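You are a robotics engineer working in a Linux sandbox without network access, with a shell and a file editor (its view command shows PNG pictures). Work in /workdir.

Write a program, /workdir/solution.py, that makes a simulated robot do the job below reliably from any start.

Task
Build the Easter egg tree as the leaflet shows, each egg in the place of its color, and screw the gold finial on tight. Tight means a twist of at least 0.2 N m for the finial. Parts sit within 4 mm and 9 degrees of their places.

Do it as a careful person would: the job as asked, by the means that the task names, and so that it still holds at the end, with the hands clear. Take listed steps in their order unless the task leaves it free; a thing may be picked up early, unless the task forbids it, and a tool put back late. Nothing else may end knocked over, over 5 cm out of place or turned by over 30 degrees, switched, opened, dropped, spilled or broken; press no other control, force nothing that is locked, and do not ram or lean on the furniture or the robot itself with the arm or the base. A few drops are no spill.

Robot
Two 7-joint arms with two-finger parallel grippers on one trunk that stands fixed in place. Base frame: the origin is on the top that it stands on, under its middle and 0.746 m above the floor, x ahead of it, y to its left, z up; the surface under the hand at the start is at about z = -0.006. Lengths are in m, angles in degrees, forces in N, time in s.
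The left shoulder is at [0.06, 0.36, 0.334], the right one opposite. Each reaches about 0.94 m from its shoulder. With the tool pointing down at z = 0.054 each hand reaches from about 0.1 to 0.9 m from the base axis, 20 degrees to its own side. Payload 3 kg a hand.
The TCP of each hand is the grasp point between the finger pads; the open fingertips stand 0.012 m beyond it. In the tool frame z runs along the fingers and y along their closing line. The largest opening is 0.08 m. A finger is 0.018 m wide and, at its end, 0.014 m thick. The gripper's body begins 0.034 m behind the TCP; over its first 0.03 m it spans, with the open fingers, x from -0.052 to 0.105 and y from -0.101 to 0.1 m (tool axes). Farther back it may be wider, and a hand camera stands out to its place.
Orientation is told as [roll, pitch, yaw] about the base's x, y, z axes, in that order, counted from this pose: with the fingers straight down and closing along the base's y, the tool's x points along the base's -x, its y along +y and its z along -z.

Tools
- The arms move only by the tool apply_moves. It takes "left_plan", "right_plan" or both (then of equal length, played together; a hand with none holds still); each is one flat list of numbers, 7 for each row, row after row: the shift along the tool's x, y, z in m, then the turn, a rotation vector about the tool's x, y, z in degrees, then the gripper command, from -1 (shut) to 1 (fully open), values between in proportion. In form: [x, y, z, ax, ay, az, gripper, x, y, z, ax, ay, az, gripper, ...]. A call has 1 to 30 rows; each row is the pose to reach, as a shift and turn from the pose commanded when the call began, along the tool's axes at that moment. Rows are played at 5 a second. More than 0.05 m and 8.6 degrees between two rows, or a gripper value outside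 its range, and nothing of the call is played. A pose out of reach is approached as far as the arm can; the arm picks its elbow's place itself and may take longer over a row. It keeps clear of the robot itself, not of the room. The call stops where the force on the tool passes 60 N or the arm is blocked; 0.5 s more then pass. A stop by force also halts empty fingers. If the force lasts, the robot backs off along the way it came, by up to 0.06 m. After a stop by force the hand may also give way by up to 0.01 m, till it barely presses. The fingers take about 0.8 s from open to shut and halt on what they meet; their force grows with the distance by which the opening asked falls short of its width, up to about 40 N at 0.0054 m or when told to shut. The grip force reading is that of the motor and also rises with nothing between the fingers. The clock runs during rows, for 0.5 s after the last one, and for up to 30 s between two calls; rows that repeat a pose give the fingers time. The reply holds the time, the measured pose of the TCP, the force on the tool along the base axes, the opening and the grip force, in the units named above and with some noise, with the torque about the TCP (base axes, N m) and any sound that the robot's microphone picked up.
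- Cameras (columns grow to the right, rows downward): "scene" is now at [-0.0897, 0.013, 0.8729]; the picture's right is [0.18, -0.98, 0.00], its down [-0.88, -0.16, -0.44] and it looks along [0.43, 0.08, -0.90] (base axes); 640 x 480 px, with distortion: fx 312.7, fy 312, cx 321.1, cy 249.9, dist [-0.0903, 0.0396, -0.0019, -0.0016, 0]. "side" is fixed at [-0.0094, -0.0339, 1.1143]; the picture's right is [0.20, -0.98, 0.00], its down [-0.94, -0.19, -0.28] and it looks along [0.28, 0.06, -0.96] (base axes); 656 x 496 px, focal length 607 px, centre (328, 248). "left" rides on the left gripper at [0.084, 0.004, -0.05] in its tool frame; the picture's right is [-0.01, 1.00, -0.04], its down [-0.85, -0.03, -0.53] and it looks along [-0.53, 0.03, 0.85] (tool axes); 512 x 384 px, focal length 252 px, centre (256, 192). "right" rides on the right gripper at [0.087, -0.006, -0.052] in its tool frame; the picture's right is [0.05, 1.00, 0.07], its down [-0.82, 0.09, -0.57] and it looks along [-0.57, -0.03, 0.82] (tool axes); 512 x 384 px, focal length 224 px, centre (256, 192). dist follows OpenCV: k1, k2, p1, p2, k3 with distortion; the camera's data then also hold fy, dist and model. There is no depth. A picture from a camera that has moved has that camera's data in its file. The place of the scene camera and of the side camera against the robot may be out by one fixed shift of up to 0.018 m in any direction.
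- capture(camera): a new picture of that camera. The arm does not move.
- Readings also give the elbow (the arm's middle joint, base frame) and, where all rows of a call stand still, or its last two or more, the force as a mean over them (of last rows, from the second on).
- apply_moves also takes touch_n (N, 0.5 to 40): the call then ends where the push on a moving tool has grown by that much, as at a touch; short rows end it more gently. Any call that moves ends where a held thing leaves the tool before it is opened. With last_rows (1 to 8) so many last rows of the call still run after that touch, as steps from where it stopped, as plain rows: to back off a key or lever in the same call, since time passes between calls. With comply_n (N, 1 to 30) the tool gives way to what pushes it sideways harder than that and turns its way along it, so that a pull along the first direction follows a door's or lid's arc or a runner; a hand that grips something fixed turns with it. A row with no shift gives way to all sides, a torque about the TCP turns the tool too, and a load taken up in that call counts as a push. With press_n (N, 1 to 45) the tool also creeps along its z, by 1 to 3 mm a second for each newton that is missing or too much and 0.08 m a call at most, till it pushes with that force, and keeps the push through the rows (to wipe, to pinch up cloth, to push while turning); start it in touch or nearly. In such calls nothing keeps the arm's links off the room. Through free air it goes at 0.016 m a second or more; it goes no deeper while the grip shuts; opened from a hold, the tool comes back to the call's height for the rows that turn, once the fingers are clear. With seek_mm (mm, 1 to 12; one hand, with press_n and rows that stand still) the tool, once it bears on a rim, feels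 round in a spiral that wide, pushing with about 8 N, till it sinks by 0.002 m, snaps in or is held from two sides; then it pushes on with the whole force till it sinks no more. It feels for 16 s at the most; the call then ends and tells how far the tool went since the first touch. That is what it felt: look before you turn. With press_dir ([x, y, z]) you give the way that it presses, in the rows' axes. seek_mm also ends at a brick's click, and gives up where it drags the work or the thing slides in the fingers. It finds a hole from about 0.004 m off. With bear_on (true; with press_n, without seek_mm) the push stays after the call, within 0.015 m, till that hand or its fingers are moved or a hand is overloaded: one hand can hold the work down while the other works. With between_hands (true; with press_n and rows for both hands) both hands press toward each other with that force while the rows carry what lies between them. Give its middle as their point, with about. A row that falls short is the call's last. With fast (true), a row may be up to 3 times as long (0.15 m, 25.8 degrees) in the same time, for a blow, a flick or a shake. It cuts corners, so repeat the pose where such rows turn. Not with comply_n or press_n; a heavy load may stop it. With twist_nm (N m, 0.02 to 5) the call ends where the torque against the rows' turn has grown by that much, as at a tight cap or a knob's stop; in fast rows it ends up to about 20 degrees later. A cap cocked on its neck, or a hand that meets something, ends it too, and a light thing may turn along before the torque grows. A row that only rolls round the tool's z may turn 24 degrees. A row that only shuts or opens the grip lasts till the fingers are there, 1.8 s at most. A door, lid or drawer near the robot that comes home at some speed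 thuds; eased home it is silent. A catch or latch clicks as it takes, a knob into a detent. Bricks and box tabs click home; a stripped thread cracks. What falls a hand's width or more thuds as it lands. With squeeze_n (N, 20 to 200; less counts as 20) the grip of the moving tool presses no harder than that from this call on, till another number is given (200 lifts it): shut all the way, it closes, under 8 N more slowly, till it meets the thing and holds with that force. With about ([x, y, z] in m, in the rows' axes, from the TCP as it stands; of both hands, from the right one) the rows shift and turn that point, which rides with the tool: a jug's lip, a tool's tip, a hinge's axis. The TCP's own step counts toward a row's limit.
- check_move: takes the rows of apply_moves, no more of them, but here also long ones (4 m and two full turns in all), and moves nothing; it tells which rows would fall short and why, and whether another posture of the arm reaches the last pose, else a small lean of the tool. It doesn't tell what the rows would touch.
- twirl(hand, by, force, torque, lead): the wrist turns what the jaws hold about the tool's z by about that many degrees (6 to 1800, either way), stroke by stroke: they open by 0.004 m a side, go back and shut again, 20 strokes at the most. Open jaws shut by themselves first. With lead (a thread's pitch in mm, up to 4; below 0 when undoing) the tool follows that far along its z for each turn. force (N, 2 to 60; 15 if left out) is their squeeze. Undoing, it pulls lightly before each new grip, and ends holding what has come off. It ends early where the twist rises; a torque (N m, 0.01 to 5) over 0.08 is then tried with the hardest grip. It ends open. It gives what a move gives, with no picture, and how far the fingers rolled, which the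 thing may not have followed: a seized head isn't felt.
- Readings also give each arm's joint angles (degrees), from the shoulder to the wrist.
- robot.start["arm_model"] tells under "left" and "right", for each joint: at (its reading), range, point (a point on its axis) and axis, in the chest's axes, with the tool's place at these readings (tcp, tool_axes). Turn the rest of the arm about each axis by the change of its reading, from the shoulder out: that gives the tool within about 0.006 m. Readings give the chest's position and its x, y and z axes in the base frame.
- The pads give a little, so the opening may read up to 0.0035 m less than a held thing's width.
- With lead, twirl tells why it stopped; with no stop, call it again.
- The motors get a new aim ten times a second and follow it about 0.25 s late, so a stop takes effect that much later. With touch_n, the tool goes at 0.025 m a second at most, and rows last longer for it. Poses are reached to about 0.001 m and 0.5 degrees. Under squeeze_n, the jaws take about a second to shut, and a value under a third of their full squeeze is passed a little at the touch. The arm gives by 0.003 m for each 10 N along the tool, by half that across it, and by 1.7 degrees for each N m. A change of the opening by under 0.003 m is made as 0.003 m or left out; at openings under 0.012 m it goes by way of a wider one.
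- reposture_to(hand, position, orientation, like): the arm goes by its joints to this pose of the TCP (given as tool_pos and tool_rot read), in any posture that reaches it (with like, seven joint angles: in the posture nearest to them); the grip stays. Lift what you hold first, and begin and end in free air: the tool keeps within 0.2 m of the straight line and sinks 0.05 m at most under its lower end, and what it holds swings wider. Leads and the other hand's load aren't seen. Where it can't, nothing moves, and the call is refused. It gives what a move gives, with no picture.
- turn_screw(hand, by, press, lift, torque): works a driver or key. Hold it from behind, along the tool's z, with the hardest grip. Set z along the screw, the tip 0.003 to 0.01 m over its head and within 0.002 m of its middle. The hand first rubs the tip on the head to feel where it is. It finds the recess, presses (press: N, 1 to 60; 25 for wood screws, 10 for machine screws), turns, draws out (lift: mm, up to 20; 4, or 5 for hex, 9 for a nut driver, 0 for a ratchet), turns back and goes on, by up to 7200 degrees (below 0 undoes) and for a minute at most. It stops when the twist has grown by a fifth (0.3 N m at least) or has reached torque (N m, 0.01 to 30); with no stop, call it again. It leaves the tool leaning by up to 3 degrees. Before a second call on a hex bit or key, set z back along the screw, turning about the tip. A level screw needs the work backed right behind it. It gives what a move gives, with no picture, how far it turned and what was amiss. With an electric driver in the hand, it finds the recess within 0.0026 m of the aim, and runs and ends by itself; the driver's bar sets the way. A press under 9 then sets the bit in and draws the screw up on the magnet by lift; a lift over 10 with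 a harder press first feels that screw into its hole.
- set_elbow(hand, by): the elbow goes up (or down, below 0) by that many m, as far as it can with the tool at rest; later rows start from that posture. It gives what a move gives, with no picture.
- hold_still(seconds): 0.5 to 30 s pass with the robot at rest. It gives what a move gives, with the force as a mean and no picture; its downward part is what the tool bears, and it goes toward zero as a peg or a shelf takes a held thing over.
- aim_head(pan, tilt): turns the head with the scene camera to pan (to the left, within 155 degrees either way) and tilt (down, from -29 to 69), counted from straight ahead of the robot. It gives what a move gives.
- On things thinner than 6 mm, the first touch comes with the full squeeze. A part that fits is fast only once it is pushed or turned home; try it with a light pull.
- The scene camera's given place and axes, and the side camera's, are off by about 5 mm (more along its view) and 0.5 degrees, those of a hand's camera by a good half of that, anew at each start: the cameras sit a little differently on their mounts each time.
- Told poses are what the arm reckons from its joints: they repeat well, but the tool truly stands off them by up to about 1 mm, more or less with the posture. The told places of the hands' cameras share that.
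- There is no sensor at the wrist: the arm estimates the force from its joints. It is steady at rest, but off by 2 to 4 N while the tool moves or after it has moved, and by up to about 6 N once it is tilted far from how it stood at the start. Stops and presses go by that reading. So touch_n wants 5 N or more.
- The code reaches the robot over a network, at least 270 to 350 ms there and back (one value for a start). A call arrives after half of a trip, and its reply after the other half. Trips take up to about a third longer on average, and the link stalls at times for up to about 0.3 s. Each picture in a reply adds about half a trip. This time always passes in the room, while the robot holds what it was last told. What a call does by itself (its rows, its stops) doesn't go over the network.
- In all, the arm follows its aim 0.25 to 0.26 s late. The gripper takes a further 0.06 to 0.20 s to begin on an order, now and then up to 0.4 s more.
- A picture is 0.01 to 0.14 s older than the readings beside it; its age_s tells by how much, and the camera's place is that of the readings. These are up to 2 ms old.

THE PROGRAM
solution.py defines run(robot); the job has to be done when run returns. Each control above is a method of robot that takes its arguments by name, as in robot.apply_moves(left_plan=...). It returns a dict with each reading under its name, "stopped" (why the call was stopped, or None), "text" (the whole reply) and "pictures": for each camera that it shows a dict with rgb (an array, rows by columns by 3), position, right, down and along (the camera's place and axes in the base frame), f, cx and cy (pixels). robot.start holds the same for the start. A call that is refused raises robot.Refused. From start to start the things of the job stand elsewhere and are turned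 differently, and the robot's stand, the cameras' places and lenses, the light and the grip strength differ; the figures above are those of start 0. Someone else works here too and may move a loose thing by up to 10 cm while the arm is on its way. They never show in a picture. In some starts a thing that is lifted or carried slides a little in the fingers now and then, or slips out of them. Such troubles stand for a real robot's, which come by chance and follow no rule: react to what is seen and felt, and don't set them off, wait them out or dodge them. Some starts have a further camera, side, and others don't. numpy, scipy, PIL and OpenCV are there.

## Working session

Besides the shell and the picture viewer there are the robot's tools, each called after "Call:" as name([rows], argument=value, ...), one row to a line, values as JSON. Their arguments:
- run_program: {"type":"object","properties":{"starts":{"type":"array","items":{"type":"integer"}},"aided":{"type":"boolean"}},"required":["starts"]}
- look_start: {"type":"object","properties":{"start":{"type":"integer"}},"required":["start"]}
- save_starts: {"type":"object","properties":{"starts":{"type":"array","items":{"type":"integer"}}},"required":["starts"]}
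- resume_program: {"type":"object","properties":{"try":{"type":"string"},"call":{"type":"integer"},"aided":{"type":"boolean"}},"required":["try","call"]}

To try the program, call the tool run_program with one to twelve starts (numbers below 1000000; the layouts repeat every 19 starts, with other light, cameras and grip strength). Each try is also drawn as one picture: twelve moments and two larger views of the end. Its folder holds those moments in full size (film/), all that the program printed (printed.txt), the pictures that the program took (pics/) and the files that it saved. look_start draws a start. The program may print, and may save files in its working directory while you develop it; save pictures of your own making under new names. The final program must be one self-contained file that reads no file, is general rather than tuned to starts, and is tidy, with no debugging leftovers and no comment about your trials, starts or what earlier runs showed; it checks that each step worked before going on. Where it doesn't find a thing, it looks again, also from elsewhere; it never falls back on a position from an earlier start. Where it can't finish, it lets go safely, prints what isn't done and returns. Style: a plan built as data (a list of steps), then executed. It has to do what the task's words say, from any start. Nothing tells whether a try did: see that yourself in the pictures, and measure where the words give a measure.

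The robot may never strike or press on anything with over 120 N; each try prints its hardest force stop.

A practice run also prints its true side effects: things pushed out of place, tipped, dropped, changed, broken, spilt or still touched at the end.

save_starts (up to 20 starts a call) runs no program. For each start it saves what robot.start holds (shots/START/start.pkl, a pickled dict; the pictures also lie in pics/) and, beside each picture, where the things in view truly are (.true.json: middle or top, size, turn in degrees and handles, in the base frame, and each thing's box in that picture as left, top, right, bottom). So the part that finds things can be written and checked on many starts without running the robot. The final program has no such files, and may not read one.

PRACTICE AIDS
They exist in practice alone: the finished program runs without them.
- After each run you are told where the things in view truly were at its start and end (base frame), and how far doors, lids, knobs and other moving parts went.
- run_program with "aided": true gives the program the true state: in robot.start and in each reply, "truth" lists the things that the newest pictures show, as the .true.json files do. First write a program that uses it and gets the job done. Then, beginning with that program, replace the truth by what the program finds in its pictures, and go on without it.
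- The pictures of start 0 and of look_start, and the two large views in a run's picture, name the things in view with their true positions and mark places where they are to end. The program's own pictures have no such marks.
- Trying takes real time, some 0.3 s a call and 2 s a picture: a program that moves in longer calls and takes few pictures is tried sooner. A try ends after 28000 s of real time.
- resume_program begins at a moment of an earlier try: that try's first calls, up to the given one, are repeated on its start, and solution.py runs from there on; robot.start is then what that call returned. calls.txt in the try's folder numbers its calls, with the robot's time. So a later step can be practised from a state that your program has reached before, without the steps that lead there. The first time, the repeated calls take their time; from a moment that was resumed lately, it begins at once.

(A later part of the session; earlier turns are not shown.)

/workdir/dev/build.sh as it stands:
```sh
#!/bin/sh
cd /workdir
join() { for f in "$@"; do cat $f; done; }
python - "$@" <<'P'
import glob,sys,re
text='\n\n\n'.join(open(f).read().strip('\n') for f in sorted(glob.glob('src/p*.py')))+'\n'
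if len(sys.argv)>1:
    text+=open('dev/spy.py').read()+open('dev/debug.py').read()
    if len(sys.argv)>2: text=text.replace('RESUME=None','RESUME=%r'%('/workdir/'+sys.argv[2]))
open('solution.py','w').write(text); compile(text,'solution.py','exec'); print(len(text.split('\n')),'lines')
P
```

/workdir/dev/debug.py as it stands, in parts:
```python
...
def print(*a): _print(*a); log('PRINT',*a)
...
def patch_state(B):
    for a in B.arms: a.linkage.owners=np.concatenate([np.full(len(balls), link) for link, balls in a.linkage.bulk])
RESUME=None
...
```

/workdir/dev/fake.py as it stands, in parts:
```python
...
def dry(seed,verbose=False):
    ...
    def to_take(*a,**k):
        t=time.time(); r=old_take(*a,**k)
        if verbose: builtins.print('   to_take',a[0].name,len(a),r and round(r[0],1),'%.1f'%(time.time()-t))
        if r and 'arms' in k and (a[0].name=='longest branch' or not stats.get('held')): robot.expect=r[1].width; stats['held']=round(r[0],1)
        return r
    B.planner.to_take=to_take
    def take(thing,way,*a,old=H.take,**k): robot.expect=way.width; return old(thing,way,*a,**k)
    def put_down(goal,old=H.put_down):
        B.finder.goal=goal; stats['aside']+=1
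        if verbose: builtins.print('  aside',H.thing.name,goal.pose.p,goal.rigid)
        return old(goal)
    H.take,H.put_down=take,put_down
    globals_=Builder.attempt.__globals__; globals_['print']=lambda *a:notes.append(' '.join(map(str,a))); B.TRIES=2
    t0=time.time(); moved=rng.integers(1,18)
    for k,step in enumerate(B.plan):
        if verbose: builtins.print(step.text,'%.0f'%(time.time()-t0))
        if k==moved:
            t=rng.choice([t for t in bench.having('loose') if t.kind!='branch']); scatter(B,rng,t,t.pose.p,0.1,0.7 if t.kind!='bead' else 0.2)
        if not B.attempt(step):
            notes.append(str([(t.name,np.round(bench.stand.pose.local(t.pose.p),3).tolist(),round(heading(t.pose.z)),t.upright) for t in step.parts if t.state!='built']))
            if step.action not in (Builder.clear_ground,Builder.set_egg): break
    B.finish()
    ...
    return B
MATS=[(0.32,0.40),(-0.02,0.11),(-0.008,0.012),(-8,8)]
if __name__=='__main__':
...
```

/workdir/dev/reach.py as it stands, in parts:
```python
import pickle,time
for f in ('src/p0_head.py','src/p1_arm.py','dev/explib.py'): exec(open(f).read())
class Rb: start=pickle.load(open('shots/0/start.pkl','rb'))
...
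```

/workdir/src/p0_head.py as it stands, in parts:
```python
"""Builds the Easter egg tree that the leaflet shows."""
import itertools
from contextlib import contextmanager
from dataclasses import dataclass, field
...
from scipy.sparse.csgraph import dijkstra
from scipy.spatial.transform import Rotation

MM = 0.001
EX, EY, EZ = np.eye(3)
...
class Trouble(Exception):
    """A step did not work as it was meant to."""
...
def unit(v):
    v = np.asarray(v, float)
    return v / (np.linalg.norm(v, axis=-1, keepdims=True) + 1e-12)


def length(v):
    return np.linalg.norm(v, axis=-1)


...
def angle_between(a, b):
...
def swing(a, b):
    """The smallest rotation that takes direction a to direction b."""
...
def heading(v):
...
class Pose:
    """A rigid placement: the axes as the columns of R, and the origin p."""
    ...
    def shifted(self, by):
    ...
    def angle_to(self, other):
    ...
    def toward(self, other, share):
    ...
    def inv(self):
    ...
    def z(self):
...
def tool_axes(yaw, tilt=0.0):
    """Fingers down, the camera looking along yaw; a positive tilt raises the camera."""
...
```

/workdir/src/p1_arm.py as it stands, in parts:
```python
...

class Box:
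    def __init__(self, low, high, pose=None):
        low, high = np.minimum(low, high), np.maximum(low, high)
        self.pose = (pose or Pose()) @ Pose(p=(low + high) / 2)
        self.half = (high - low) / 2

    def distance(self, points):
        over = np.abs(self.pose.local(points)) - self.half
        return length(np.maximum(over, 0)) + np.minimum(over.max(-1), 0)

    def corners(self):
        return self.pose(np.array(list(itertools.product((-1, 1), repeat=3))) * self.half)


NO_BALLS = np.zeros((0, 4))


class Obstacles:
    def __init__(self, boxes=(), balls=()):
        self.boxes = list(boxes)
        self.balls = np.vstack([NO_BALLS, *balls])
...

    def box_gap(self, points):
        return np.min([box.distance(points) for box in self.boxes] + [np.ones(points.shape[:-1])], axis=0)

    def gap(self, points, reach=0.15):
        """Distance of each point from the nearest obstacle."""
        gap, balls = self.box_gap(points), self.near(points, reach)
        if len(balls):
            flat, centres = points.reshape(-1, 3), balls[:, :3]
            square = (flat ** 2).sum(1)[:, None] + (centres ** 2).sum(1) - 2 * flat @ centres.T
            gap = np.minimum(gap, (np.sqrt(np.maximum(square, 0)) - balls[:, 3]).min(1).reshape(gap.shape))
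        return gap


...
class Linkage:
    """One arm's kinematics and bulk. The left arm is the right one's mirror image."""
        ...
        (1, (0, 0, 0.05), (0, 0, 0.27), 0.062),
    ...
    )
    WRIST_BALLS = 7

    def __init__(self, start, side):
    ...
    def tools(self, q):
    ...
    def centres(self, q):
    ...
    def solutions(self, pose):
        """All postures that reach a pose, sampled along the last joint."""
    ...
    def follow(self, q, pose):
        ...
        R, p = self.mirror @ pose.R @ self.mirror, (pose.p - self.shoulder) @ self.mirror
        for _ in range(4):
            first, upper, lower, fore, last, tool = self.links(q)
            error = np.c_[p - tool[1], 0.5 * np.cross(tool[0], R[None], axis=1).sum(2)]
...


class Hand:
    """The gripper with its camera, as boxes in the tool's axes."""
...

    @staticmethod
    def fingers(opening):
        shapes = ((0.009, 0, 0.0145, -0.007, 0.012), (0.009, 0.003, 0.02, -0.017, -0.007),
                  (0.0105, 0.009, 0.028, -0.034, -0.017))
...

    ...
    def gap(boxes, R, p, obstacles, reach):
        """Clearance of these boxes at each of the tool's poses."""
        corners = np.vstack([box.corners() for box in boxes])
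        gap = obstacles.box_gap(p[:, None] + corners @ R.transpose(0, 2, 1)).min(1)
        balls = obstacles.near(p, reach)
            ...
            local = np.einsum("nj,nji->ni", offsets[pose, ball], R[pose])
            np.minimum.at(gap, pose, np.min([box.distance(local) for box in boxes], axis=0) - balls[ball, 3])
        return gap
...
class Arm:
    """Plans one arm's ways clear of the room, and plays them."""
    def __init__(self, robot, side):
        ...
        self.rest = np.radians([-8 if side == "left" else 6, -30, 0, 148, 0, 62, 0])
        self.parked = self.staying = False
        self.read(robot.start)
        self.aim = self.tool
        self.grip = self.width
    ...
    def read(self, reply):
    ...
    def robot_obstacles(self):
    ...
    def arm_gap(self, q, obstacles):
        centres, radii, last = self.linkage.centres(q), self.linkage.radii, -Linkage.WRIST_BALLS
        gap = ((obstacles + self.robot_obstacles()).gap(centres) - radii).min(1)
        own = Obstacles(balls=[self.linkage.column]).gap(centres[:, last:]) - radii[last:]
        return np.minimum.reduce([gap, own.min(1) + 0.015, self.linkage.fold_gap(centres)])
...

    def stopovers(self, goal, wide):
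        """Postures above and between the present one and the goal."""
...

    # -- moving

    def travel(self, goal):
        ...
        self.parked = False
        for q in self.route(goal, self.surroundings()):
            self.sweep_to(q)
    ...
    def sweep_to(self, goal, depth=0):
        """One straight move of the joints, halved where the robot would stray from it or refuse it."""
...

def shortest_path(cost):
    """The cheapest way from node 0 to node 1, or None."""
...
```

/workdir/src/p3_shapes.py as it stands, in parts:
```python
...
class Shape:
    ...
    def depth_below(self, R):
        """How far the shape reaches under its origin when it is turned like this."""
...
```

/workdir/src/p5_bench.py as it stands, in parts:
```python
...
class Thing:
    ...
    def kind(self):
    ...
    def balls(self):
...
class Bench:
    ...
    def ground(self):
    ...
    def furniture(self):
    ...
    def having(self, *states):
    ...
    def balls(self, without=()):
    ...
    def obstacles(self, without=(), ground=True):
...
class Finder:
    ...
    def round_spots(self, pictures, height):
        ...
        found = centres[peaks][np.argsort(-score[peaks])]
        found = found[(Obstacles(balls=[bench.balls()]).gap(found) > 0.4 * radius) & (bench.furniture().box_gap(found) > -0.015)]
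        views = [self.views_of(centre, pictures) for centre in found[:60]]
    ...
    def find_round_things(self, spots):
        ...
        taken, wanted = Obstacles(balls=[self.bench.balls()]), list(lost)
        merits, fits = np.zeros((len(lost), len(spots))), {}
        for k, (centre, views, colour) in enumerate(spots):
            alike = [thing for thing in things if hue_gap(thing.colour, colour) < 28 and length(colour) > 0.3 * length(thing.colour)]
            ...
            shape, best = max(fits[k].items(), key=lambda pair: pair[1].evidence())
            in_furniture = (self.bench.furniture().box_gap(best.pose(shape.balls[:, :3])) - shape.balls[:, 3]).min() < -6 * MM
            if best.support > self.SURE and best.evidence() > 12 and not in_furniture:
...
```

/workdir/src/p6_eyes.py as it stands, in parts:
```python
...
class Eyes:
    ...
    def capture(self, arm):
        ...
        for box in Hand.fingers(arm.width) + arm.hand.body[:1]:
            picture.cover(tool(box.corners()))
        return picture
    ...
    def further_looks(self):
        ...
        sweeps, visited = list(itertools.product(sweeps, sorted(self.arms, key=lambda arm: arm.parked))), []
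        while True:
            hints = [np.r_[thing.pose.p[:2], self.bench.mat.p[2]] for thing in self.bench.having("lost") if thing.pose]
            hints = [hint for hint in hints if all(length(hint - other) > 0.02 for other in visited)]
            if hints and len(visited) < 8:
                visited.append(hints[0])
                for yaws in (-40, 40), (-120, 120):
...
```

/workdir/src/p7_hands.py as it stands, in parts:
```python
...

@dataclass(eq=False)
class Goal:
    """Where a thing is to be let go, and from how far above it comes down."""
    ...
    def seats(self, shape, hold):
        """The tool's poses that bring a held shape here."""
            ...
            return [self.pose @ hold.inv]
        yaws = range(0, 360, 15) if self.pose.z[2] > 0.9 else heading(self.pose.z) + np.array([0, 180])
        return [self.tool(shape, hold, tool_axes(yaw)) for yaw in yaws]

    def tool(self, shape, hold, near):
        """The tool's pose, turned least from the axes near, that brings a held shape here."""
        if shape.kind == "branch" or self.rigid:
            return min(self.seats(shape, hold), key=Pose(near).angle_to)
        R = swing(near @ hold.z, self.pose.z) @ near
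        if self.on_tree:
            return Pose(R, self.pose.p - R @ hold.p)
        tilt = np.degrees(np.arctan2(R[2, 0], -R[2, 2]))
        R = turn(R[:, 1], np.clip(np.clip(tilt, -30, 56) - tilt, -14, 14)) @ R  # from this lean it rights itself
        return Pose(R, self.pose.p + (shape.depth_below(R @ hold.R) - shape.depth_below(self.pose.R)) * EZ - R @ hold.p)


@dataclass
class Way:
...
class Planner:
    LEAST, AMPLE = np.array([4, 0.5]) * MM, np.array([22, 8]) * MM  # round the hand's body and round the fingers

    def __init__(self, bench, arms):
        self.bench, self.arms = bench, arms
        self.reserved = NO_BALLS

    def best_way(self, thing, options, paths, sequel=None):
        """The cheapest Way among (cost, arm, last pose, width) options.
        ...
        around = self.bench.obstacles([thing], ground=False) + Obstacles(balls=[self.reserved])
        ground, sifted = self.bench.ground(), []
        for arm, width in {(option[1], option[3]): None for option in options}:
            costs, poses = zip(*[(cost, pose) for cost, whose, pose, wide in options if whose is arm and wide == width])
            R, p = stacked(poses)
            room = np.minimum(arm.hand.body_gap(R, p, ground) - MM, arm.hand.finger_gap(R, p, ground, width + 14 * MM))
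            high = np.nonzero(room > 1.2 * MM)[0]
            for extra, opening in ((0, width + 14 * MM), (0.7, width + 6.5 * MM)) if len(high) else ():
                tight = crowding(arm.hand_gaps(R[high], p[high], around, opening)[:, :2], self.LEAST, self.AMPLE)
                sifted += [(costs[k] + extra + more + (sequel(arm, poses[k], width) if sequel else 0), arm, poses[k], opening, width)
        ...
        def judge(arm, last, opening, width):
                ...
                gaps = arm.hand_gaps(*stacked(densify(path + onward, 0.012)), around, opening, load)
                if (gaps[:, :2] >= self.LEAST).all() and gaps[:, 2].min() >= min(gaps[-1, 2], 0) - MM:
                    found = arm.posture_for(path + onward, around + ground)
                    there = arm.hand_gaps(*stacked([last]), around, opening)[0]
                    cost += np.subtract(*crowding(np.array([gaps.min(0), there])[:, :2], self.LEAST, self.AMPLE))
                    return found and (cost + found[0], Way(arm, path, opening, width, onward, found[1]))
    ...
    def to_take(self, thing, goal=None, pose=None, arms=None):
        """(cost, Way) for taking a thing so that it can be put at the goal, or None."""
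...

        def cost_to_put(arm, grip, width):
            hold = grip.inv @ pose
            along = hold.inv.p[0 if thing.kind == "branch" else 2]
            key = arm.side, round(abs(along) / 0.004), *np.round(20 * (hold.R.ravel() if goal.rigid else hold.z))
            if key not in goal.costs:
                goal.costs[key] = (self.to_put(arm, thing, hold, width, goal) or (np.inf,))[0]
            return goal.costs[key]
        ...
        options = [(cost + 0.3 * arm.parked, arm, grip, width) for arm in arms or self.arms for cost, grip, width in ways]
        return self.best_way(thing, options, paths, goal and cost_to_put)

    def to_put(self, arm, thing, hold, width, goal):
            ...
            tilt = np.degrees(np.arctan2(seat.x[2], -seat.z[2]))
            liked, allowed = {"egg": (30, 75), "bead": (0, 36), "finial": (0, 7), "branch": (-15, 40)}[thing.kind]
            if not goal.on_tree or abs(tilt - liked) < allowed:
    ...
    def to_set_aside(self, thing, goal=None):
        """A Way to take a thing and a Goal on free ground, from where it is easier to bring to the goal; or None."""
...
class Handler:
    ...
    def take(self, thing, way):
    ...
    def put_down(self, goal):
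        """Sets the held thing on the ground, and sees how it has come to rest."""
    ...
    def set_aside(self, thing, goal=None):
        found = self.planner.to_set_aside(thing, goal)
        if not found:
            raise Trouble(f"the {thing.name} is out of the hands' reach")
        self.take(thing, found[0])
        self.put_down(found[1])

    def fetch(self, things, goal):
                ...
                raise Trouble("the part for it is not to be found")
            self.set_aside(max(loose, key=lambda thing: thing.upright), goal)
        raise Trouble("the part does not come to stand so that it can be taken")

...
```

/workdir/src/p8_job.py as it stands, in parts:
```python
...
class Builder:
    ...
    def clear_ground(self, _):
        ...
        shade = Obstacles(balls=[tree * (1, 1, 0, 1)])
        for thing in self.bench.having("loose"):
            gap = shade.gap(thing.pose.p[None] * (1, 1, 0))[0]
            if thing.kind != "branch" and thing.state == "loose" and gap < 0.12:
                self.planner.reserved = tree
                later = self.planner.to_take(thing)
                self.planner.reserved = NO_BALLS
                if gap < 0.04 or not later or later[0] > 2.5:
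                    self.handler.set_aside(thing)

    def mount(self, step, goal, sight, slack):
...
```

```bash
cd /workdir && python - <<'E'
from dev.ed import sub
sub('''    v = np.asarray(v, float)
    return v / (np.linalg.norm(v, axis=-1, keepdims=True) + 1e-12)
''','''    return np.asarray(v, float) / (length(v)[..., None] + 1e-12)
''')
sub('''    return np.linalg.norm(v, axis=-1)
''','''    return np.sqrt(np.einsum("...i,...i->...", v, v))
''')
t=open('src/p1_arm.py').read(); a=t.index('class Box:'); b=t.index('NO_BALLS = ')
t=t[:a]+'''class Box:
    SIGNS = np.array(list(itertools.product((-1, 1), repeat=3)))

    def __init__(self, low, high, pose=None):
        pose = (pose or Pose()) @ Pose(p=np.add(low, high) / 2)
        half = np.abs(np.subtract(high, low)) / 2
        self.corners = pose(self.SIGNS * half)
        self.slabs = np.column_stack([pose.R.T, pose.p @ pose.R, half])


def box_gap(boxes, points):
    """Distance of each point from the nearest of the boxes."""
    slabs = np.vstack([np.zeros((0, 5))] + [box.slabs for box in boxes])
    flat = points.reshape(-1, 3)
    over = (np.abs(slabs[:, :3] @ flat.T - slabs[:, 3:4]) - slabs[:, 4:]).reshape(len(boxes), 3, len(flat))
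    gaps = np.sqrt((np.maximum(over, 0) ** 2).sum(1)) + np.minimum(over.max(1), 0)
    return gaps.min(0, initial=1).reshape(points.shape[:-1])


'''+t[b:]
open('src/p1_arm.py','w').write(t)
sub('''    def box_gap(self, points):
        return np.min([box.distance(points) for box in self.boxes] + [np.ones(points.shape[:-1])], axis=0)

''','')
sub('gap, balls = self.box_gap(points), self.near','gap, balls = box_gap(self.boxes, points), self.near')
sub('''        corners = np.vstack([box.corners() for box in boxes])
        gap = obstacles.box_gap(p[:, None]''','''        corners = np.vstack([box.corners for box in boxes])
        gap = box_gap(obstacles.boxes, p[:, None]''')
sub('np.min([box.distance(local) for box in boxes], axis=0) - balls[ball, 3])','box_gap(boxes, local) - balls[ball, 3])')
sub('tool(box.corners())','tool(box.corners)')
sub('(bench.furniture().box_gap(found) > -0.015)','(box_gap(bench.furniture().boxes, found) > -0.015)')
sub('(self.bench.furniture().box_gap(best.pose(shape.balls[:, :3]))','(box_gap(furniture, best.pose(shape.balls[:, :3]))')
sub('''        merits, fits = np.zeros((len(lost), len(spots))), {}
''','''        merits, fits, furniture = np.zeros((len(lost), len(spots))), {}, self.bench.furniture().boxes
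''')
sub('''    @staticmethod
    def fingers(opening):''','''    @staticmethod
    @functools.cache
    def fingers(opening):''')
sub('import itertools\nfrom contextlib','import functools\nimport itertools\nfrom contextlib')
t=open('src/p7_hands.py').read(); a=t.index('        yaws = range(0, 360, 15) if self.pose.z[2]'); b=t.index('@dataclass\nclass Way')
t=t[:a]+'''        yaws = range(0, 360, 15) if self.pose.z[2] > 0.9 else heading(self.pose.z) + np.array([0, 180])
        leans = (0,) if self.on_tree or angle_between(hold.z, -EZ) < 25 else (0, 8, 16)
        return [self.tool(shape, hold, tool_axes(yaw), lean) for yaw in yaws for lean in leans]

    def tool(self, shape, hold, near, lean=20):
        """The tool's pose, turned least from the axes near, that brings a held shape here. On the ground it rights itself from a lean."""
        if shape.kind == "branch" or self.rigid:
            return min(self.seats(shape, hold), key=Pose(near).angle_to)
        R = swing(near @ hold.z, self.pose.z) @ near
        if self.on_tree:
            return Pose(R, self.pose.p - R @ hold.p)
        R = Pose(R).toward(Pose(near), lean / max(Pose(R).angle_to(Pose(near)), lean, 1)).R
        return Pose(R, self.pose.p + (shape.depth_below(R @ hold.R) - shape.depth_below(self.pose.R)) * EZ - R @ hold.p)


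'''+t[b:]
open('src/p7_hands.py','w').write(t)
sub('''        ground, sifted = self.bench.ground(), []
''','''        ground, sifted = self.bench.ground(), []
        spare = 0 if thing.state == "held" else 0.8 * MM
        least = self.LEAST + spare
''')
sub('high = np.nonzero(room > 1.2 * MM)[0]','high = np.nonzero(room > 0.5 * MM + spare)[0]')
sub('around, opening)[:, :2], self.LEAST, self.AMPLE)','around, opening)[:, :2], least, self.AMPLE)')
sub('(gaps[:, :2] >= self.LEAST).all()','(gaps[:, :2] >= least).all()')
sub('there])[:, :2], self.LEAST, self.AMPLE))','there])[:, :2], least, self.AMPLE))')
sub('np.array([4, 0.5]) * MM','np.array([3, 0]) * MM')
sub('"finial": (0, 7)','"finial": (0, 3)')
E
export OMP_NUM_THREADS=1 OPENBLAS_NUM_THREADS=1; timeout 500 python -m cProfile -o /tmp/prof -m dev.fake 0 2>&1 | tail -1; python -c "
import pstats; pstats.Stats('/tmp/prof').sort_stats('cumtime').print_stats('src/',26)" | cut -c1-130 | tail -24
```

```text
0 90s calls 276 short 0 {'aside': 11, 'worst': 0, 'held': np.float64(4.3)} ['To set the blue egg on the short branch: no clear way for the right arm.', "[('blue egg', [0.112, -0.401, 0.016], 121, np.False_)]", 'To set the yellow egg on the shortest branch: no clear way for the right arm.', "[('yellow egg', [-0.094, -0.428, 0.008], 0, np.True_)]", 'To set the green egg on the shortest branch: no clear way for the right arm.', "[('green egg', [-0.093, -0.351, 0.016], 0, np.True_)]", 'To look the tree over: no clear way for the right arm.', '[]', 'To come clear: no clear way for the right arm.']
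       15    0.000    0.000   52.572    3.505 /workdir/src/p7_hands.py:317(fetch)
     1352    0.032    0.000   50.851    0.038 /workdir/src/p6_eyes.py:4(cheapest)
     4535    0.223    0.000   50.756    0.011 /workdir/src/p7_hands.py:101(judge)
     1311    0.150    0.000   45.519    0.035 /workdir/src/p7_hands.py:135(to_put)
    15119    0.086    0.000   42.616    0.003 /workdir/src/p7_hands.py:123(cost_to_put)
        6    0.000    0.000   33.891    5.648 /workdir/src/p8_job.py:178(set_egg)
     4296    0.240    0.000   33.158    0.008 /workdir/src/p1_arm.py:314(posture_for)
    54/49    0.001    0.000   24.845    0.507 /workdir/src/p1_arm.py:392(travel)
       54    0.051    0.001   24.719    0.458 /workdir/src/p1_arm.py:354(route)
       26    0.000    0.000   24.684    0.949 /workdir/src/p7_hands.py:275(lower)
       26    0.001    0.000   24.418    0.939 /workdir/src/p7_hands.py:255(approach)
    16368    0.209    0.000   23.553    0.001 /workdir/src/p1_arm.py:290(hand_gaps)
     9110    0.225    0.000   22.268    0.002 /workdir/src/p1_arm.py:284(arm_gap)
       24    0.000    0.000   20.797    0.867 /workdir/src/p7_hands.py:330(get_clear)
       11    0.000    0.000   20.441    1.858 /workdir/src/p7_hands.py:299(put_down)
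     5293    0.093    0.000   20.201    0.004 /workdir/src/p1_arm.py:360(clear)
     5347    0.042    0.000   20.122    0.004 /workdir/src/p1_arm.py:333(gaps)
     4341    0.080    0.000   19.823    0.005 /workdir/src/p1_arm.py:365(passable)
    24873   14.064    0.001   18.964    0.001 /workdir/src/p1_arm.py:49(gap)
    34550    4.053    0.000   18.192    0.001 /workdir/src/p1_arm.py:207(gap)
    18620    1.654    0.000   14.695    0.001 /workdir/src/p1_arm.py:168(follow)
        3    0.000    0.000   13.424    4.475 /workdir/src/p7_hands.py:310(set_aside)
```

```bash
cd /workdir && cat > dev/f2.py <<'E'
from dev.fake import *
old=Arm.route
def route(s,goal,obs):
    try: r=old(s,goal,obs); HIST.append((s.side,np.degrees([s.q,*r]).round())); return r
    except Trouble:
        builtins.print(HIST[-2:]); builtins.print('STUCK',s.side,np.degrees([s.q,goal]).round(),(s.gaps(np.array([s.q,goal]),obs)*1000).round(),s.tool.p,s.linkage.tool(goal).p)
        o,r,sr=s.other,s.robot,s.surroundings
        for a in (s,s.other): a.robot=a.surroundings=None
        import dev.st
        pickle.dump((s,goal,obs),open('/tmp/stuck%s.pkl'%sys.argv[1],'wb')); sys.exit()
HIST=[]; Arm.route=route; dry(int(sys.argv[1]))
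E
export OMP_NUM_THREADS=1 OPENBLAS_NUM_THREADS=1; python -m dev.f2 0
```

```text
[('right', array([[ 59.,  -4.,   1., 168., -53.,  37., -26.],
       [ 50., -24.,   4., 166.,   0.,  54.,  21.],
       [ 35., -23.,   0., 148.,  14.,  66.,  43.],
       [ 31., -11.,  -2., 151.,  41.,  49.,  59.]])), ('right', array([[ 31., -13.,  -2., 155.,  42.,  48.,  57.],
       [ 46.,  -5., -26., 162.,  26.,  27.,  60.],
       [ 79.,  28., -58., 162.,  59.,  -1.,  25.]]))]
STUCK right [[ 80.  29. -58. 161.  62.  -0.  22.]
 [ 68.  59.   2.  61. -28. 132. -24.]] [[78. 72. 62. 64.]
 [25. 62. 43. 43.]] [ 0.431 -0.406  0.09 ] [0.34  0.104 0.183]
```

```bash
cd /workdir && python - <<'E'
from dev.ed import sub
sub('''            flat, centres = points.reshape(-1, 3), balls[:, :3]
            square = (flat ** 2).sum(1)[:, None] + (centres ** 2).sum(1) - 2 * flat @ centres.T
            gap = np.minimum(gap, (np.sqrt(np.maximum(square, 0)) - balls[:, 3]).min(1).reshape(gap.shape))
''','''            apart = cdist(balls[:, :3], points.reshape(-1, 3))
            apart -= balls[:, 3:]
            gap = np.minimum(gap, apart.min(0).reshape(gap.shape))
''')
sub('from scipy.spatial.transform','from scipy.spatial.distance import cdist\nfrom scipy.spatial.transform')
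t=open('src/p1_arm.py').read(); a=t.index('    def stopovers('); b=t.index('    # -- moving'); c=t.index('def shortest_path')
t=t[:a]+t[b:c]+'''class Route:
    """Finds postures to pass through, by straight moves of the joints, from an arm's present posture to a goal."""

    WANTED = np.array([0.03, 0.022, 0.022, 0.018])  # clearances of the arm, the hand's body, the fingers and the load
    CHECKS = np.array([28, 28, 24, 24, 10, 12, 7])  # for each radian of each joint

    def __init__(self, arm, goal, obstacles):
        self.arm, self.linkage, self.obstacles, self.ends = arm, arm.linkage, obstacles, np.array([arm.q, goal])
        self.at_ends = np.minimum(arm.gaps(self.ends, obstacles) - 2 * MM, self.WANTED)

    def find(self):
        postures = [self.ends[1]] if self.passable(*self.ends) else self.by_stopovers() or self.by_groping()
        if not postures:
            raise Trouble(f"no clear way for the {self.arm.side} arm")
        return postures

    def clear(self, q):
        """Which postures have room enough; less will do near ends that are tight themselves."""
        away = np.abs(q[:, None] - self.ends).max(2)
        needed = np.minimum(self.WANTED, (self.at_ends + 0.03 * away[..., None]).min(1))
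        return (self.arm.gaps(q, self.obstacles) >= needed).all(1)

    def line(self, a, b):
        return np.linspace(a, b, int(np.abs(b - a) @ self.CHECKS) + 3)

    def passable(self, a, b):
        q = self.line(a, b)
        return self.clear(q[2::5]).all() and self.clear(q).all()

    def stopovers(self):
        """Postures above and between the ends."""
        found = []
        for q in np.linspace(*self.ends, 5):
            pose = self.linkage.tool(q)
            for shift in ((0, 0, 0.05), (0, 0, 0.12), (-0.07, 0, 0.05), (0.06, 0, 0.1), (-0.09, 0, -0.04),
                          (0, 0, 0.29 - pose.p[2]), -0.08 * pose.z):
                options = self.linkage.solutions(pose.shifted(shift))
                if len(options):
                    found.append(options[np.argmin(length(options - q))])
            found += [np.r_[np.radians([swung, -25, 0, 143, 0, 62]), q[6]] for swung in (10, 40)]
        return np.array(found)

    def by_stopovers(self):
        extra = self.stopovers()
        nodes = np.vstack([self.ends, extra[self.clear(extra)]])
        places, proven = self.linkage.tools(nodes)[1], set()
        cost = np.abs(nodes[:, None] - nodes).max(2) + 3 * length(places[:, None] - places) + 0.3
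        for _ in range(150):
            _, before = dijkstra(cost, indices=0, return_predecessors=True)
            if before[1] < 0:
                break
            path = [1]
            while path[0]:
                path.insert(0, int(before[path[0]]))
            for edge in zip(path, path[1:]):
                if edge not in proven and not self.passable(nodes[edge[0]], nodes[edge[1]]):
                    cost[edge] = cost[edge[::-1]] = 0
                    break
                proven.add(edge)
            else:
                return list(nodes[path[1:]])
        return None

    def by_groping(self):
        """Grows trails of clear moves from both ends till two of them meet."""
        low = np.maximum(self.ends.min(0) - 0.8, self.linkage.low + 0.05)
        high = np.minimum(self.ends.max(0) + 0.8, self.linkage.high - 0.05)
        trails = [[[end]] for end in self.ends]
        for k, target in enumerate(np.random.default_rng(0).uniform(low, high, (4000, 7))):
            if self.grow(trails[k % 2], target, 14) and self.grow(trails[1 - k % 2], trails[k % 2][-1][-1], None):
                out, back = trails[0][-1], trails[1][-1]
                if np.allclose(out[-1], back[-1]):
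                    return self.shortened(out + back[-2::-1])
        return None

    def grow(self, trails, target, steps):
        """Extends the nearest trail toward a target; tells whether it got anywhere."""
        trail = trails[np.argmin(np.abs([trail[-1] for trail in trails] - target) @ self.CHECKS)]
        q = self.line(trail[-1], target)[1:steps]
        free = np.cumprod(self.clear(q)).sum()
        if free:
            trails.append(trail + [q[free - 1]])
        return free > 0

    def shortened(self, trail):
        postures = []
        while len(trail) > 1:
            trail = trail[next(k for k in range(len(trail) - 1, 0, -1) if k == 1 or self.passable(trail[0], trail[k])):]
            postures.append(trail[0])
        return postures
'''
t=t.replace("for q in self.route(goal, self.surroundings()):","for q in Route(self, goal, self.surroundings()).find():")
open('src/p1_arm.py','w').write(t)
t=open('dev/fake.py').read()
t=t.replace("    H.take,H.put_down=take,put_down\n","""    H.take,H.put_down=take,put_down
    def grope(s):
        t=time.time(); r=GROPE(s); stats.setdefault('grope',[]).append((r and len(r),round(time.time()-t))); return r
    Route.by_groping=grope
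""").replace("MATS=[(0.32","GROPE=Route.by_groping\nMATS=[(0.32")
t=t.replace("        return r\n    B.planner.to_take=to_take","        if r: r[1].cost=r[0]\n        return r\n    B.planner.to_take=to_take").replace("robot.expect=way.width; return","robot.expect=way.width; stats['worst']+=[(thing.kind[0],round(float(way.cost),1))]*int(way.cost>6); return").replace("worst=0","worst=[]").replace("stats['held']=round(r[0],1)","stats['held']=round(float(r[0]),1)")
open('dev/fake.py','w').write(t)
E
export OMP_NUM_THREADS=1 OPENBLAS_NUM_THREADS=1; (timeout 560 python -m dev.fake 0 8 > /tmp/a.txt 2>&1 & timeout 560 python -m dev.fake 8 16 > /tmp/b.txt 2>&1; wait); cat /tmp/a.txt /tmp/b.txt | sed "s/'//g; s/, /,/g" | cut -c1-400
```

```text
0 65s calls 329 short 0 {aside: 3,worst: [(e,8.3)],grope: [(4,1),(3,0),(4,0),(7,3),(5,3)],held: 4.3} []
1 47s calls 326 short 0 {aside: 4,worst: [(e,11.5),(f,8.0)],grope: [(2,0),(2,0),(3,0),(2,0),(6,1)],held: 3.4} []
2 56s calls 295 short 0 {aside: 3,worst: [(f,6.3),(e,7.0)],held: 3.4} [To screw the finial on tight: the finial cannot be put down as it sits in the hand.]
3 55s calls 333 short 0 {aside: 4,worst: [(f,6.6),(e,6.0)],grope: [(3,0),(2,0),(5,2),(7,3),(5,1)],held: 3.8} []
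4 52s calls 312 short 0 {aside: 3,worst: [(e,7.7)],grope: [(3,0),(2,0)],held: 4.3} []
5 75s calls 348 short 0 {aside: 5,worst: [(f,6.3)],grope: [(3,1)],held: 3.2} []
6 123s calls 140 short 0 {aside: 2,worst: [(b,15.5)],grope: [(5,5),(None,25),(None,25),(None,25)]} [To thread a bead on the shortest branch: no clear way for the left arm.,"[(bead,[-0.164,0.16,0.014],0,np.True_)]",To come clear: no clear way for the left arm.]
7 61s calls 341 short 0 {aside: 5,worst: [(e,9.5)],grope: [(2,0),(3,0),(4,3),(2,1)],held: 3.7} []
8 85s calls 331 short 0 {aside: 5,worst: [(f,6.3)],held: 4.0,grope: [(7,2),(4,1),(4,1)]} []
9 27s calls 90 short 0 {aside: 1,worst: [],grope: [(None,7),(None,6)]} [To thread a bead on the short branch: no clear way for the right arm.,"[(bead,[-0.124,-0.076,0.014],0,np.True_),(bead,[-0.266,0.045,0.006],0,np.True_)]"]
10 44s calls 333 short 0 {aside: 4,worst: [(e,7.1),(e,9.0)],grope: [(4,0),(3,0),(4,1),(3,0),(5,1),(3,0)],held: 3.4} []
11 51s calls 309 short 0 {aside: 4,worst: [(e,6.6)],grope: [(3,1),(3,0)],held: 3.3} ["To set the blue egg on the longest branch: the blue egg is out of the hands reach.","[(blue egg,[0.138,-0.199,0.008],0,np.True_),(blue egg,[0.035,-0.292,0.016],62,np.False_)]"]
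12 58s calls 319 short 0 {aside: 3,worst: [(e,6.5)],grope: [(2,0),(2,0),(4,1),(4,1),(2,0),(2,0)],held: 4.4} []
13 62s calls 317 short 0 {aside: 4,worst: [],grope: [(5,0)],held: 3.6} []
14 38s calls 46 short 0 {aside: 3,worst: [],grope: [(None,7),(None,7)]} [To thread on the longest branch: no clear way for the right arm.,"[(longest branch,[-0.038,0.244,0.017],0,np.True_)]"]
15 115s calls 372 short 0 {aside: 5,worst: [(e,7.7),(e,6.7)],grope: [(3,0),(6,0),(3,0),(2,0),(3,0),(5,0),(7,3),(8,6),(5,5)],held: 3.2} []
```

```bash
cd /workdir && cat > dev/f2.py <<'E'
from dev.fake import *
old=Route.find
def route(s):
    a=s.arm
    try: r=old(s); HIST.append((a.side,np.degrees(r[-1]).round().tolist())); return r
    except Trouble:
        builtins.print(HIST[-2:]); builtins.print('STUCK',a.side,np.degrees(s.ends).round(),(a.gaps(s.ends,s.obstacles)*1000).round(),a.tool.p,s.linkage.tool(s.ends[1]).p,'other',a.other.staying,np.degrees(a.other.q).round(),a.other.tool.p); sys.exit()
HIST=[]; Route.find=route; dry(int(sys.argv[1]))
E
export OMP_NUM_THREADS=1 OPENBLAS_NUM_THREADS=1; (python -m dev.f2 6 >/tmp/a.txt; python -m dev.fake 2 | grep -A28 "^screw" >> /tmp/a.txt) & (python -m dev.f2 9; python -m dev.f2 14) > /tmp/b.txt; wait; cat /tmp/a.txt /tmp/b.txt
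```

```text
[('left', [15.0, -10.0, 19.0, 172.0, -161.0, 2.0, -188.0]), ('left', [1.0, -67.0, 116.0, 162.0, -136.0, -17.0, 75.0])]
STUCK left [[   2.  -69.  118.  161. -133.  -19.   75.]
 [  -8.  -30.    0.  148.    0.   62.    0.]] [[  11.    3.   37. 1000.]
 [  79.  182.  278. 1000.]] [0.177 0.194 0.061] [0.436 0.413 0.334] other True [  6. -30.  -0. 148.  -0.  62.  -0.] [ 0.437 -0.32   0.334]
screw the finial on tight 9
   to_take finial 2 None 0.0
   to_take finial 3 0.8 0.3
   to_take finial 2 None 0.0
   to_take finial 3 1.3 0.2
   to_take finial 2 None 0.0
   to_take finial 3 1.4 0.3
   to_take finial 2 None 0.0
   to_take finial 3 1.8 0.2
   to_take finial 2 None 0.0
   to_take finial 3 1.5 0.4
   to_take finial 2 None 0.0
   to_take finial 3 1.9 0.3
   to_take finial 2 None 0.0
   to_take finial 3 2.5 0.7
   to_take finial 2 None 0.0
   to_take finial 3 2.8 1.0
   to_take finial 2 None 0.0
   to_take finial 3 5.2 7.1
   to_take finial 2 3.1 2.2
  aside finial [ 0.291 -0.173  0.018] True
  aside finial [ 0.291 -0.173  0.019] False
   to_take finial 2 None 0.4
   to_take finial 3 0.8 0.3
   to_take finial 2 6.3 5.5
  aside finial [ 0.291 -0.173  0.021] False
   to_take finial 2 0.8 0.1
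   to_take longest branch 1 3.4 0.3
   to_take long branch 1 8.8 0.6
[('left', [25.0, -20.0, -4.0, 152.0, 40.0, 45.0, -100.0]), ('left', [-8.0, -30.0, 0.0, 148.0, 0.0, 62.0, 0.0])]
STUCK right [[  6. -30.  -0. 148.  -0.  62.  -0.]
 [ 59.  23.  16. 130.  23.  35.  54.]] [[  20.  108.  162. 1000.]
 [  53.   68.   47. 1000.]] [ 0.437 -0.32   0.334] [0.159 0.14  0.08 ] other False [ -8. -30.   0. 148.   0.  62.   0.] [0.436 0.413 0.334]
[('left', [97.0, 19.0, -26.0, 144.0, -156.0, -25.0, 106.0]), ('left', [-8.0, -30.0, 0.0, 148.0, 0.0, 62.0, 0.0])]
STUCK right [[  6. -30.  -0. 148.  -0.  62.  -0.]
 [ 70.  40.  -9. 101.  19.  32. -40.]] [[  14.   96.  156. 1000.]
 [  49.   28.   52. 1000.]] [ 0.437 -0.32   0.334] [0.381 0.251 0.092] other False [ -8. -30.   0. 148.   0.  62.   0.] [0.436 0.413 0.334]
```

```bash
cd /workdir && python - <<'E'
from dev.ed import sub
sub('''        gap = ((obstacles + self.robot_obstacles()).gap(centres) - radii).min(1)
''','''        gap = ((obstacles + self.robot_obstacles()).gap(centres[:, first:]) - radii[first:]).min(1)
''')
sub('''        centres, radii, last = self.linkage.centres(q), self.linkage.radii, -Linkage.WRIST_BALLS
''','''        centres, radii = self.linkage.centres(q), self.linkage.radii
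        first, last = Linkage.SHOULDER_BALLS, -Linkage.WRIST_BALLS
''')
sub("    WRIST_BALLS = 7\n","    SHOULDER_BALLS, WRIST_BALLS = 6, 7\n")
sub('''        for q in Route(self, goal, self.surroundings()).find():
            self.sweep_to(q)
''','''        for q in Route(self, goal, self.surroundings()).find():
            self.trail = self.trail[-8:] + [q]
            self.sweep_to(q)
''')
sub('''        self.parked = self.staying = False
''','''        self.parked = self.staying = False
        self.trail = []
''')
sub('''        """Postures above and between the ends."""
        found = []
''','''        """Postures that the arm has come by, and others above and between the ends."""
        found = list(self.arm.trail)
''')
sub('''        self.at_ends = np.minimum(arm.gaps(self.ends, obstacles) - 2 * MM, self.WANTED)

    def find(self):
        postures = [self.ends[1]] if self.passable(*self.ends) else self.by_stopovers() or self.by_groping()
        if not postures:
            raise Trouble(f"no clear way for the {self.arm.side} arm")
        return postures
''','''        self.at_ends, self.caution = arm.gaps(self.ends, obstacles) - 2 * MM, 1.0

    def find(self):
        for self.caution in 1.0, 0.4:
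            postures = [self.ends[1]] if self.passable(*self.ends) else self.by_stopovers() or self.by_groping()
            if postures:
                return postures
        raise Trouble(f"no clear way for the {self.arm.side} arm")
''')
sub("np.minimum(self.WANTED, (self.at_ends + 0.03 * away[..., None]).min(1))","np.minimum(self.caution * self.WANTED, (self.at_ends + self.caution * 0.03 * away[..., None]).min(1))")
sub("(4000, 7)","(2500, 7)")
sub('''        def cost_to_put(arm, grip, width):
            hold = grip.inv @ pose
            along = hold.inv.p[0 if thing.kind == "branch" else 2]
            key = arm.side, round(abs(along) / 0.004), *np.round(20 * (hold.R.ravel() if goal.rigid else hold.z))
            if key not in goal.costs:
''','''        def cost_to_put(arm, grip, width, exact=False):
            hold = grip.inv @ pose
            along = hold.inv.p[0 if thing.kind == "branch" else 2]
            key = arm.side, round(abs(along) / 0.004), *np.round(20 * (hold.R.ravel() if goal.rigid else hold.z))
            if exact or key not in goal.costs:
''')
sub('''        return self.best_way(thing, options, paths, goal and cost_to_put)
''','''        while True:
            found = self.best_way(thing, options, paths, goal and cost_to_put)
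            if not (found and goal) or np.isfinite(cost_to_put(found[1].arm, found[1].path[-1], found[1].width, exact=True)):
                return found
''')
sub('''        found = self.planner.to_set_aside(thing, goal)
        if not found:
            raise Trouble(f"the {thing.name} is out of the hands' reach")
        self.take(thing, found[0])
        self.put_down(found[1])
''','''        """Moves a thing to where it is easier to take, or else one of the things that hem it in."""
        near = [other for other in self.eyes.bench.having("loose")
                if other is not thing and other.kind != "branch" and length(other.pose.p - thing.pose.p) < 0.12 + thing.shape.reach]
        for moved in [thing, *sorted(near, key=lambda other: length(other.pose.p - thing.pose.p))]:
            found = self.planner.to_take(moved) and self.planner.to_set_aside(moved, goal if moved is thing else None)
            if found:
                self.take(moved, found[0])
                return self.put_down(found[1])
        raise Trouble(f"the {thing.name} is out of the hands' reach")
''')
sub('''        for _ in range(4):
            loose = ''','''        for _ in range(6):
            loose = ''')
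sub('''            self.set_aside(max(loose, key=lambda thing: thing.upright), goal)
''','''            self.set_aside(min(loose, key=lambda thing: (self.planner.to_take(thing) or (99,))[0] - 2 * thing.upright), goal)
''')
sub('''        for thing in self.bench.having("loose"):
            gap = shade.gap(thing.pose.p[None] * (1, 1, 0))[0]
            if thing.kind != "branch" and thing.state == "loose" and gap < 0.12:
                self.planner.reserved = tree
                later = self.planner.to_take(thing)
                self.planner.reserved = NO_BALLS
                if gap < 0.04 or not later or later[0] > 2.5:
                    self.handler.set_aside(thing)
''','''        for thing in self.bench.things:
            if thing.kind != "branch" and thing.state == "loose":
                now, later = ((Planner(self.bench, self.arms, balls).to_take(thing) or (99,))[0] for balls in (NO_BALLS, tree))
                if later > max(3, now + 1) or shade.gap(thing.pose.p[None] * (1, 1, 0))[0] < 0.04:
                    self.handler.set_aside(thing)
''')
sub('''    def __init__(self, bench, arms):
        self.bench, self.arms = bench, arms
        self.reserved = NO_BALLS
''','''    def __init__(self, bench, arms, reserved=NO_BALLS):
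        self.bench, self.arms, self.reserved = bench, arms, reserved
''')
sub("""    for a in B.arms: a.linkage.owners=""","""    for a in B.arms: a.trail=getattr(a,'trail',[]); a.hand=Hand(a.told_mount,a.side); a.linkage.owners=""")
E
export OMP_NUM_THREADS=1 OPENBLAS_NUM_THREADS=1; dev/build.sh debug runs/021_start0/state_314.pkl; (nohup sh -c "for s in 2 6 9 11 14; do python -m dev.fake \$s \$((s+1)); done; python -m dev.fake 16 34" > /tmp/a.txt 2>&1 &)
```

```text
2364 lines
```

Call:
resume_program(try="021_start0", call=314, aided=true)

```text
start 0: the program ran to its end; ended at 2496 s after 1097 calls; force stops 0; side effects: none; picture: runs/025_start0/film.png
truly, at the start (base frame, m): longest branch middle [0.361, 0.333, 0.024], turned 86.0 degrees; spacer bead middle [0.472, -0.049, 0.016], turned -168.0 degrees; pink peg egg middle [0.499, 0.13, 0.024], turned 79.0 degrees; blue peg egg middle [0.437, -0.224, 0.024], turned -119.0 degrees; long branch middle [0.488, 0.333, 0.024], turned 80.0 degrees; spacer bead middle [0.218, 0.259, 0.016], turned -115.0 degrees; yellow peg egg middle [0.269, 0.018, 0.024], turned 102.0 degrees; green peg egg middle [0.446, -0.298, 0.024], turned 145.0 degrees; short branch middle [0.275, 0.324, 0.024], turned 80.0 degrees; spacer bead middle [0.17, 0.17, 0.008], turned 75.0 degrees; blue peg egg middle [0.36, -0.131, 0.024], turned -44.0 degrees; pink peg egg middle [0.572, -0.314, 0.009], turned 101.0 degrees; shortest branch middle [0.421, 0.334, 0.024], turned 102.0 degrees; spacer bead middle [0.144, -0.044, 0.008], turned 6.0 degrees; green peg egg middle [0.522, -0.203, 0.024], turned -56.0 degrees; yellow peg egg middle [0.348, -0.3, 0.024], turned -141.0 degrees
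truly, at the end (base frame, m): longest branch middle [0.391, 0.085, 0.06], turned 88.0 degrees; pink peg egg middle [0.257, -0.273, 0.017], turned 0.0 degrees; blue peg egg middle [0.437, -0.224, 0.024], turned -119.0 degrees; long branch middle [0.391, 0.086, 0.098], turned 9.0 degrees; yellow peg egg middle [0.269, 0.018, 0.024], turned 102.0 degrees; green peg egg middle [0.446, -0.298, 0.024], turned 145.0 degrees; short branch middle [0.391, 0.085, 0.136], turned 100.0 degrees; blue peg egg middle [0.36, -0.131, 0.024], turned -44.0 degrees; pink peg egg middle [0.572, -0.314, 0.009], turned 101.0 degrees; shortest branch middle [0.392, 0.085, 0.174], turned -175.0 degrees; spacer bead middle [0.392, 0.085, 0.188], turned 174.0 degrees; green peg egg middle [0.522, -0.203, 0.024], turned -56.0 degrees; yellow peg egg middle [0.348, -0.3, 0.024], turned -141.0 degrees; finial middle [0.27, -0.109, 0.025], turned 27.0 degrees
To screw the finial on tight: something nearby is not where it was.
To screw the finial on tight: the right arm did not arrive: it fell short.
To screw the finial on tight: the finial does not run down its thread.
To screw the finial on tight: the finial does not run down its thread.
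To screw the finial on tight: the finial does not run down its thread.
To screw the finial on tight: the right arm did not arrive: it fell short.
Not done: screw the finial on tight; set the blue egg on the longest branch; set the pink egg on the longest branch; set the green egg on the long branch; set the yellow egg on the long branch; set the red egg on the short branch; set the blue egg on the short branch; set the yellow egg on the shortest branch; set the green egg on the shortest branch; look the tree over
wall 6280 robot 6234 calls 1410 rss 297
```

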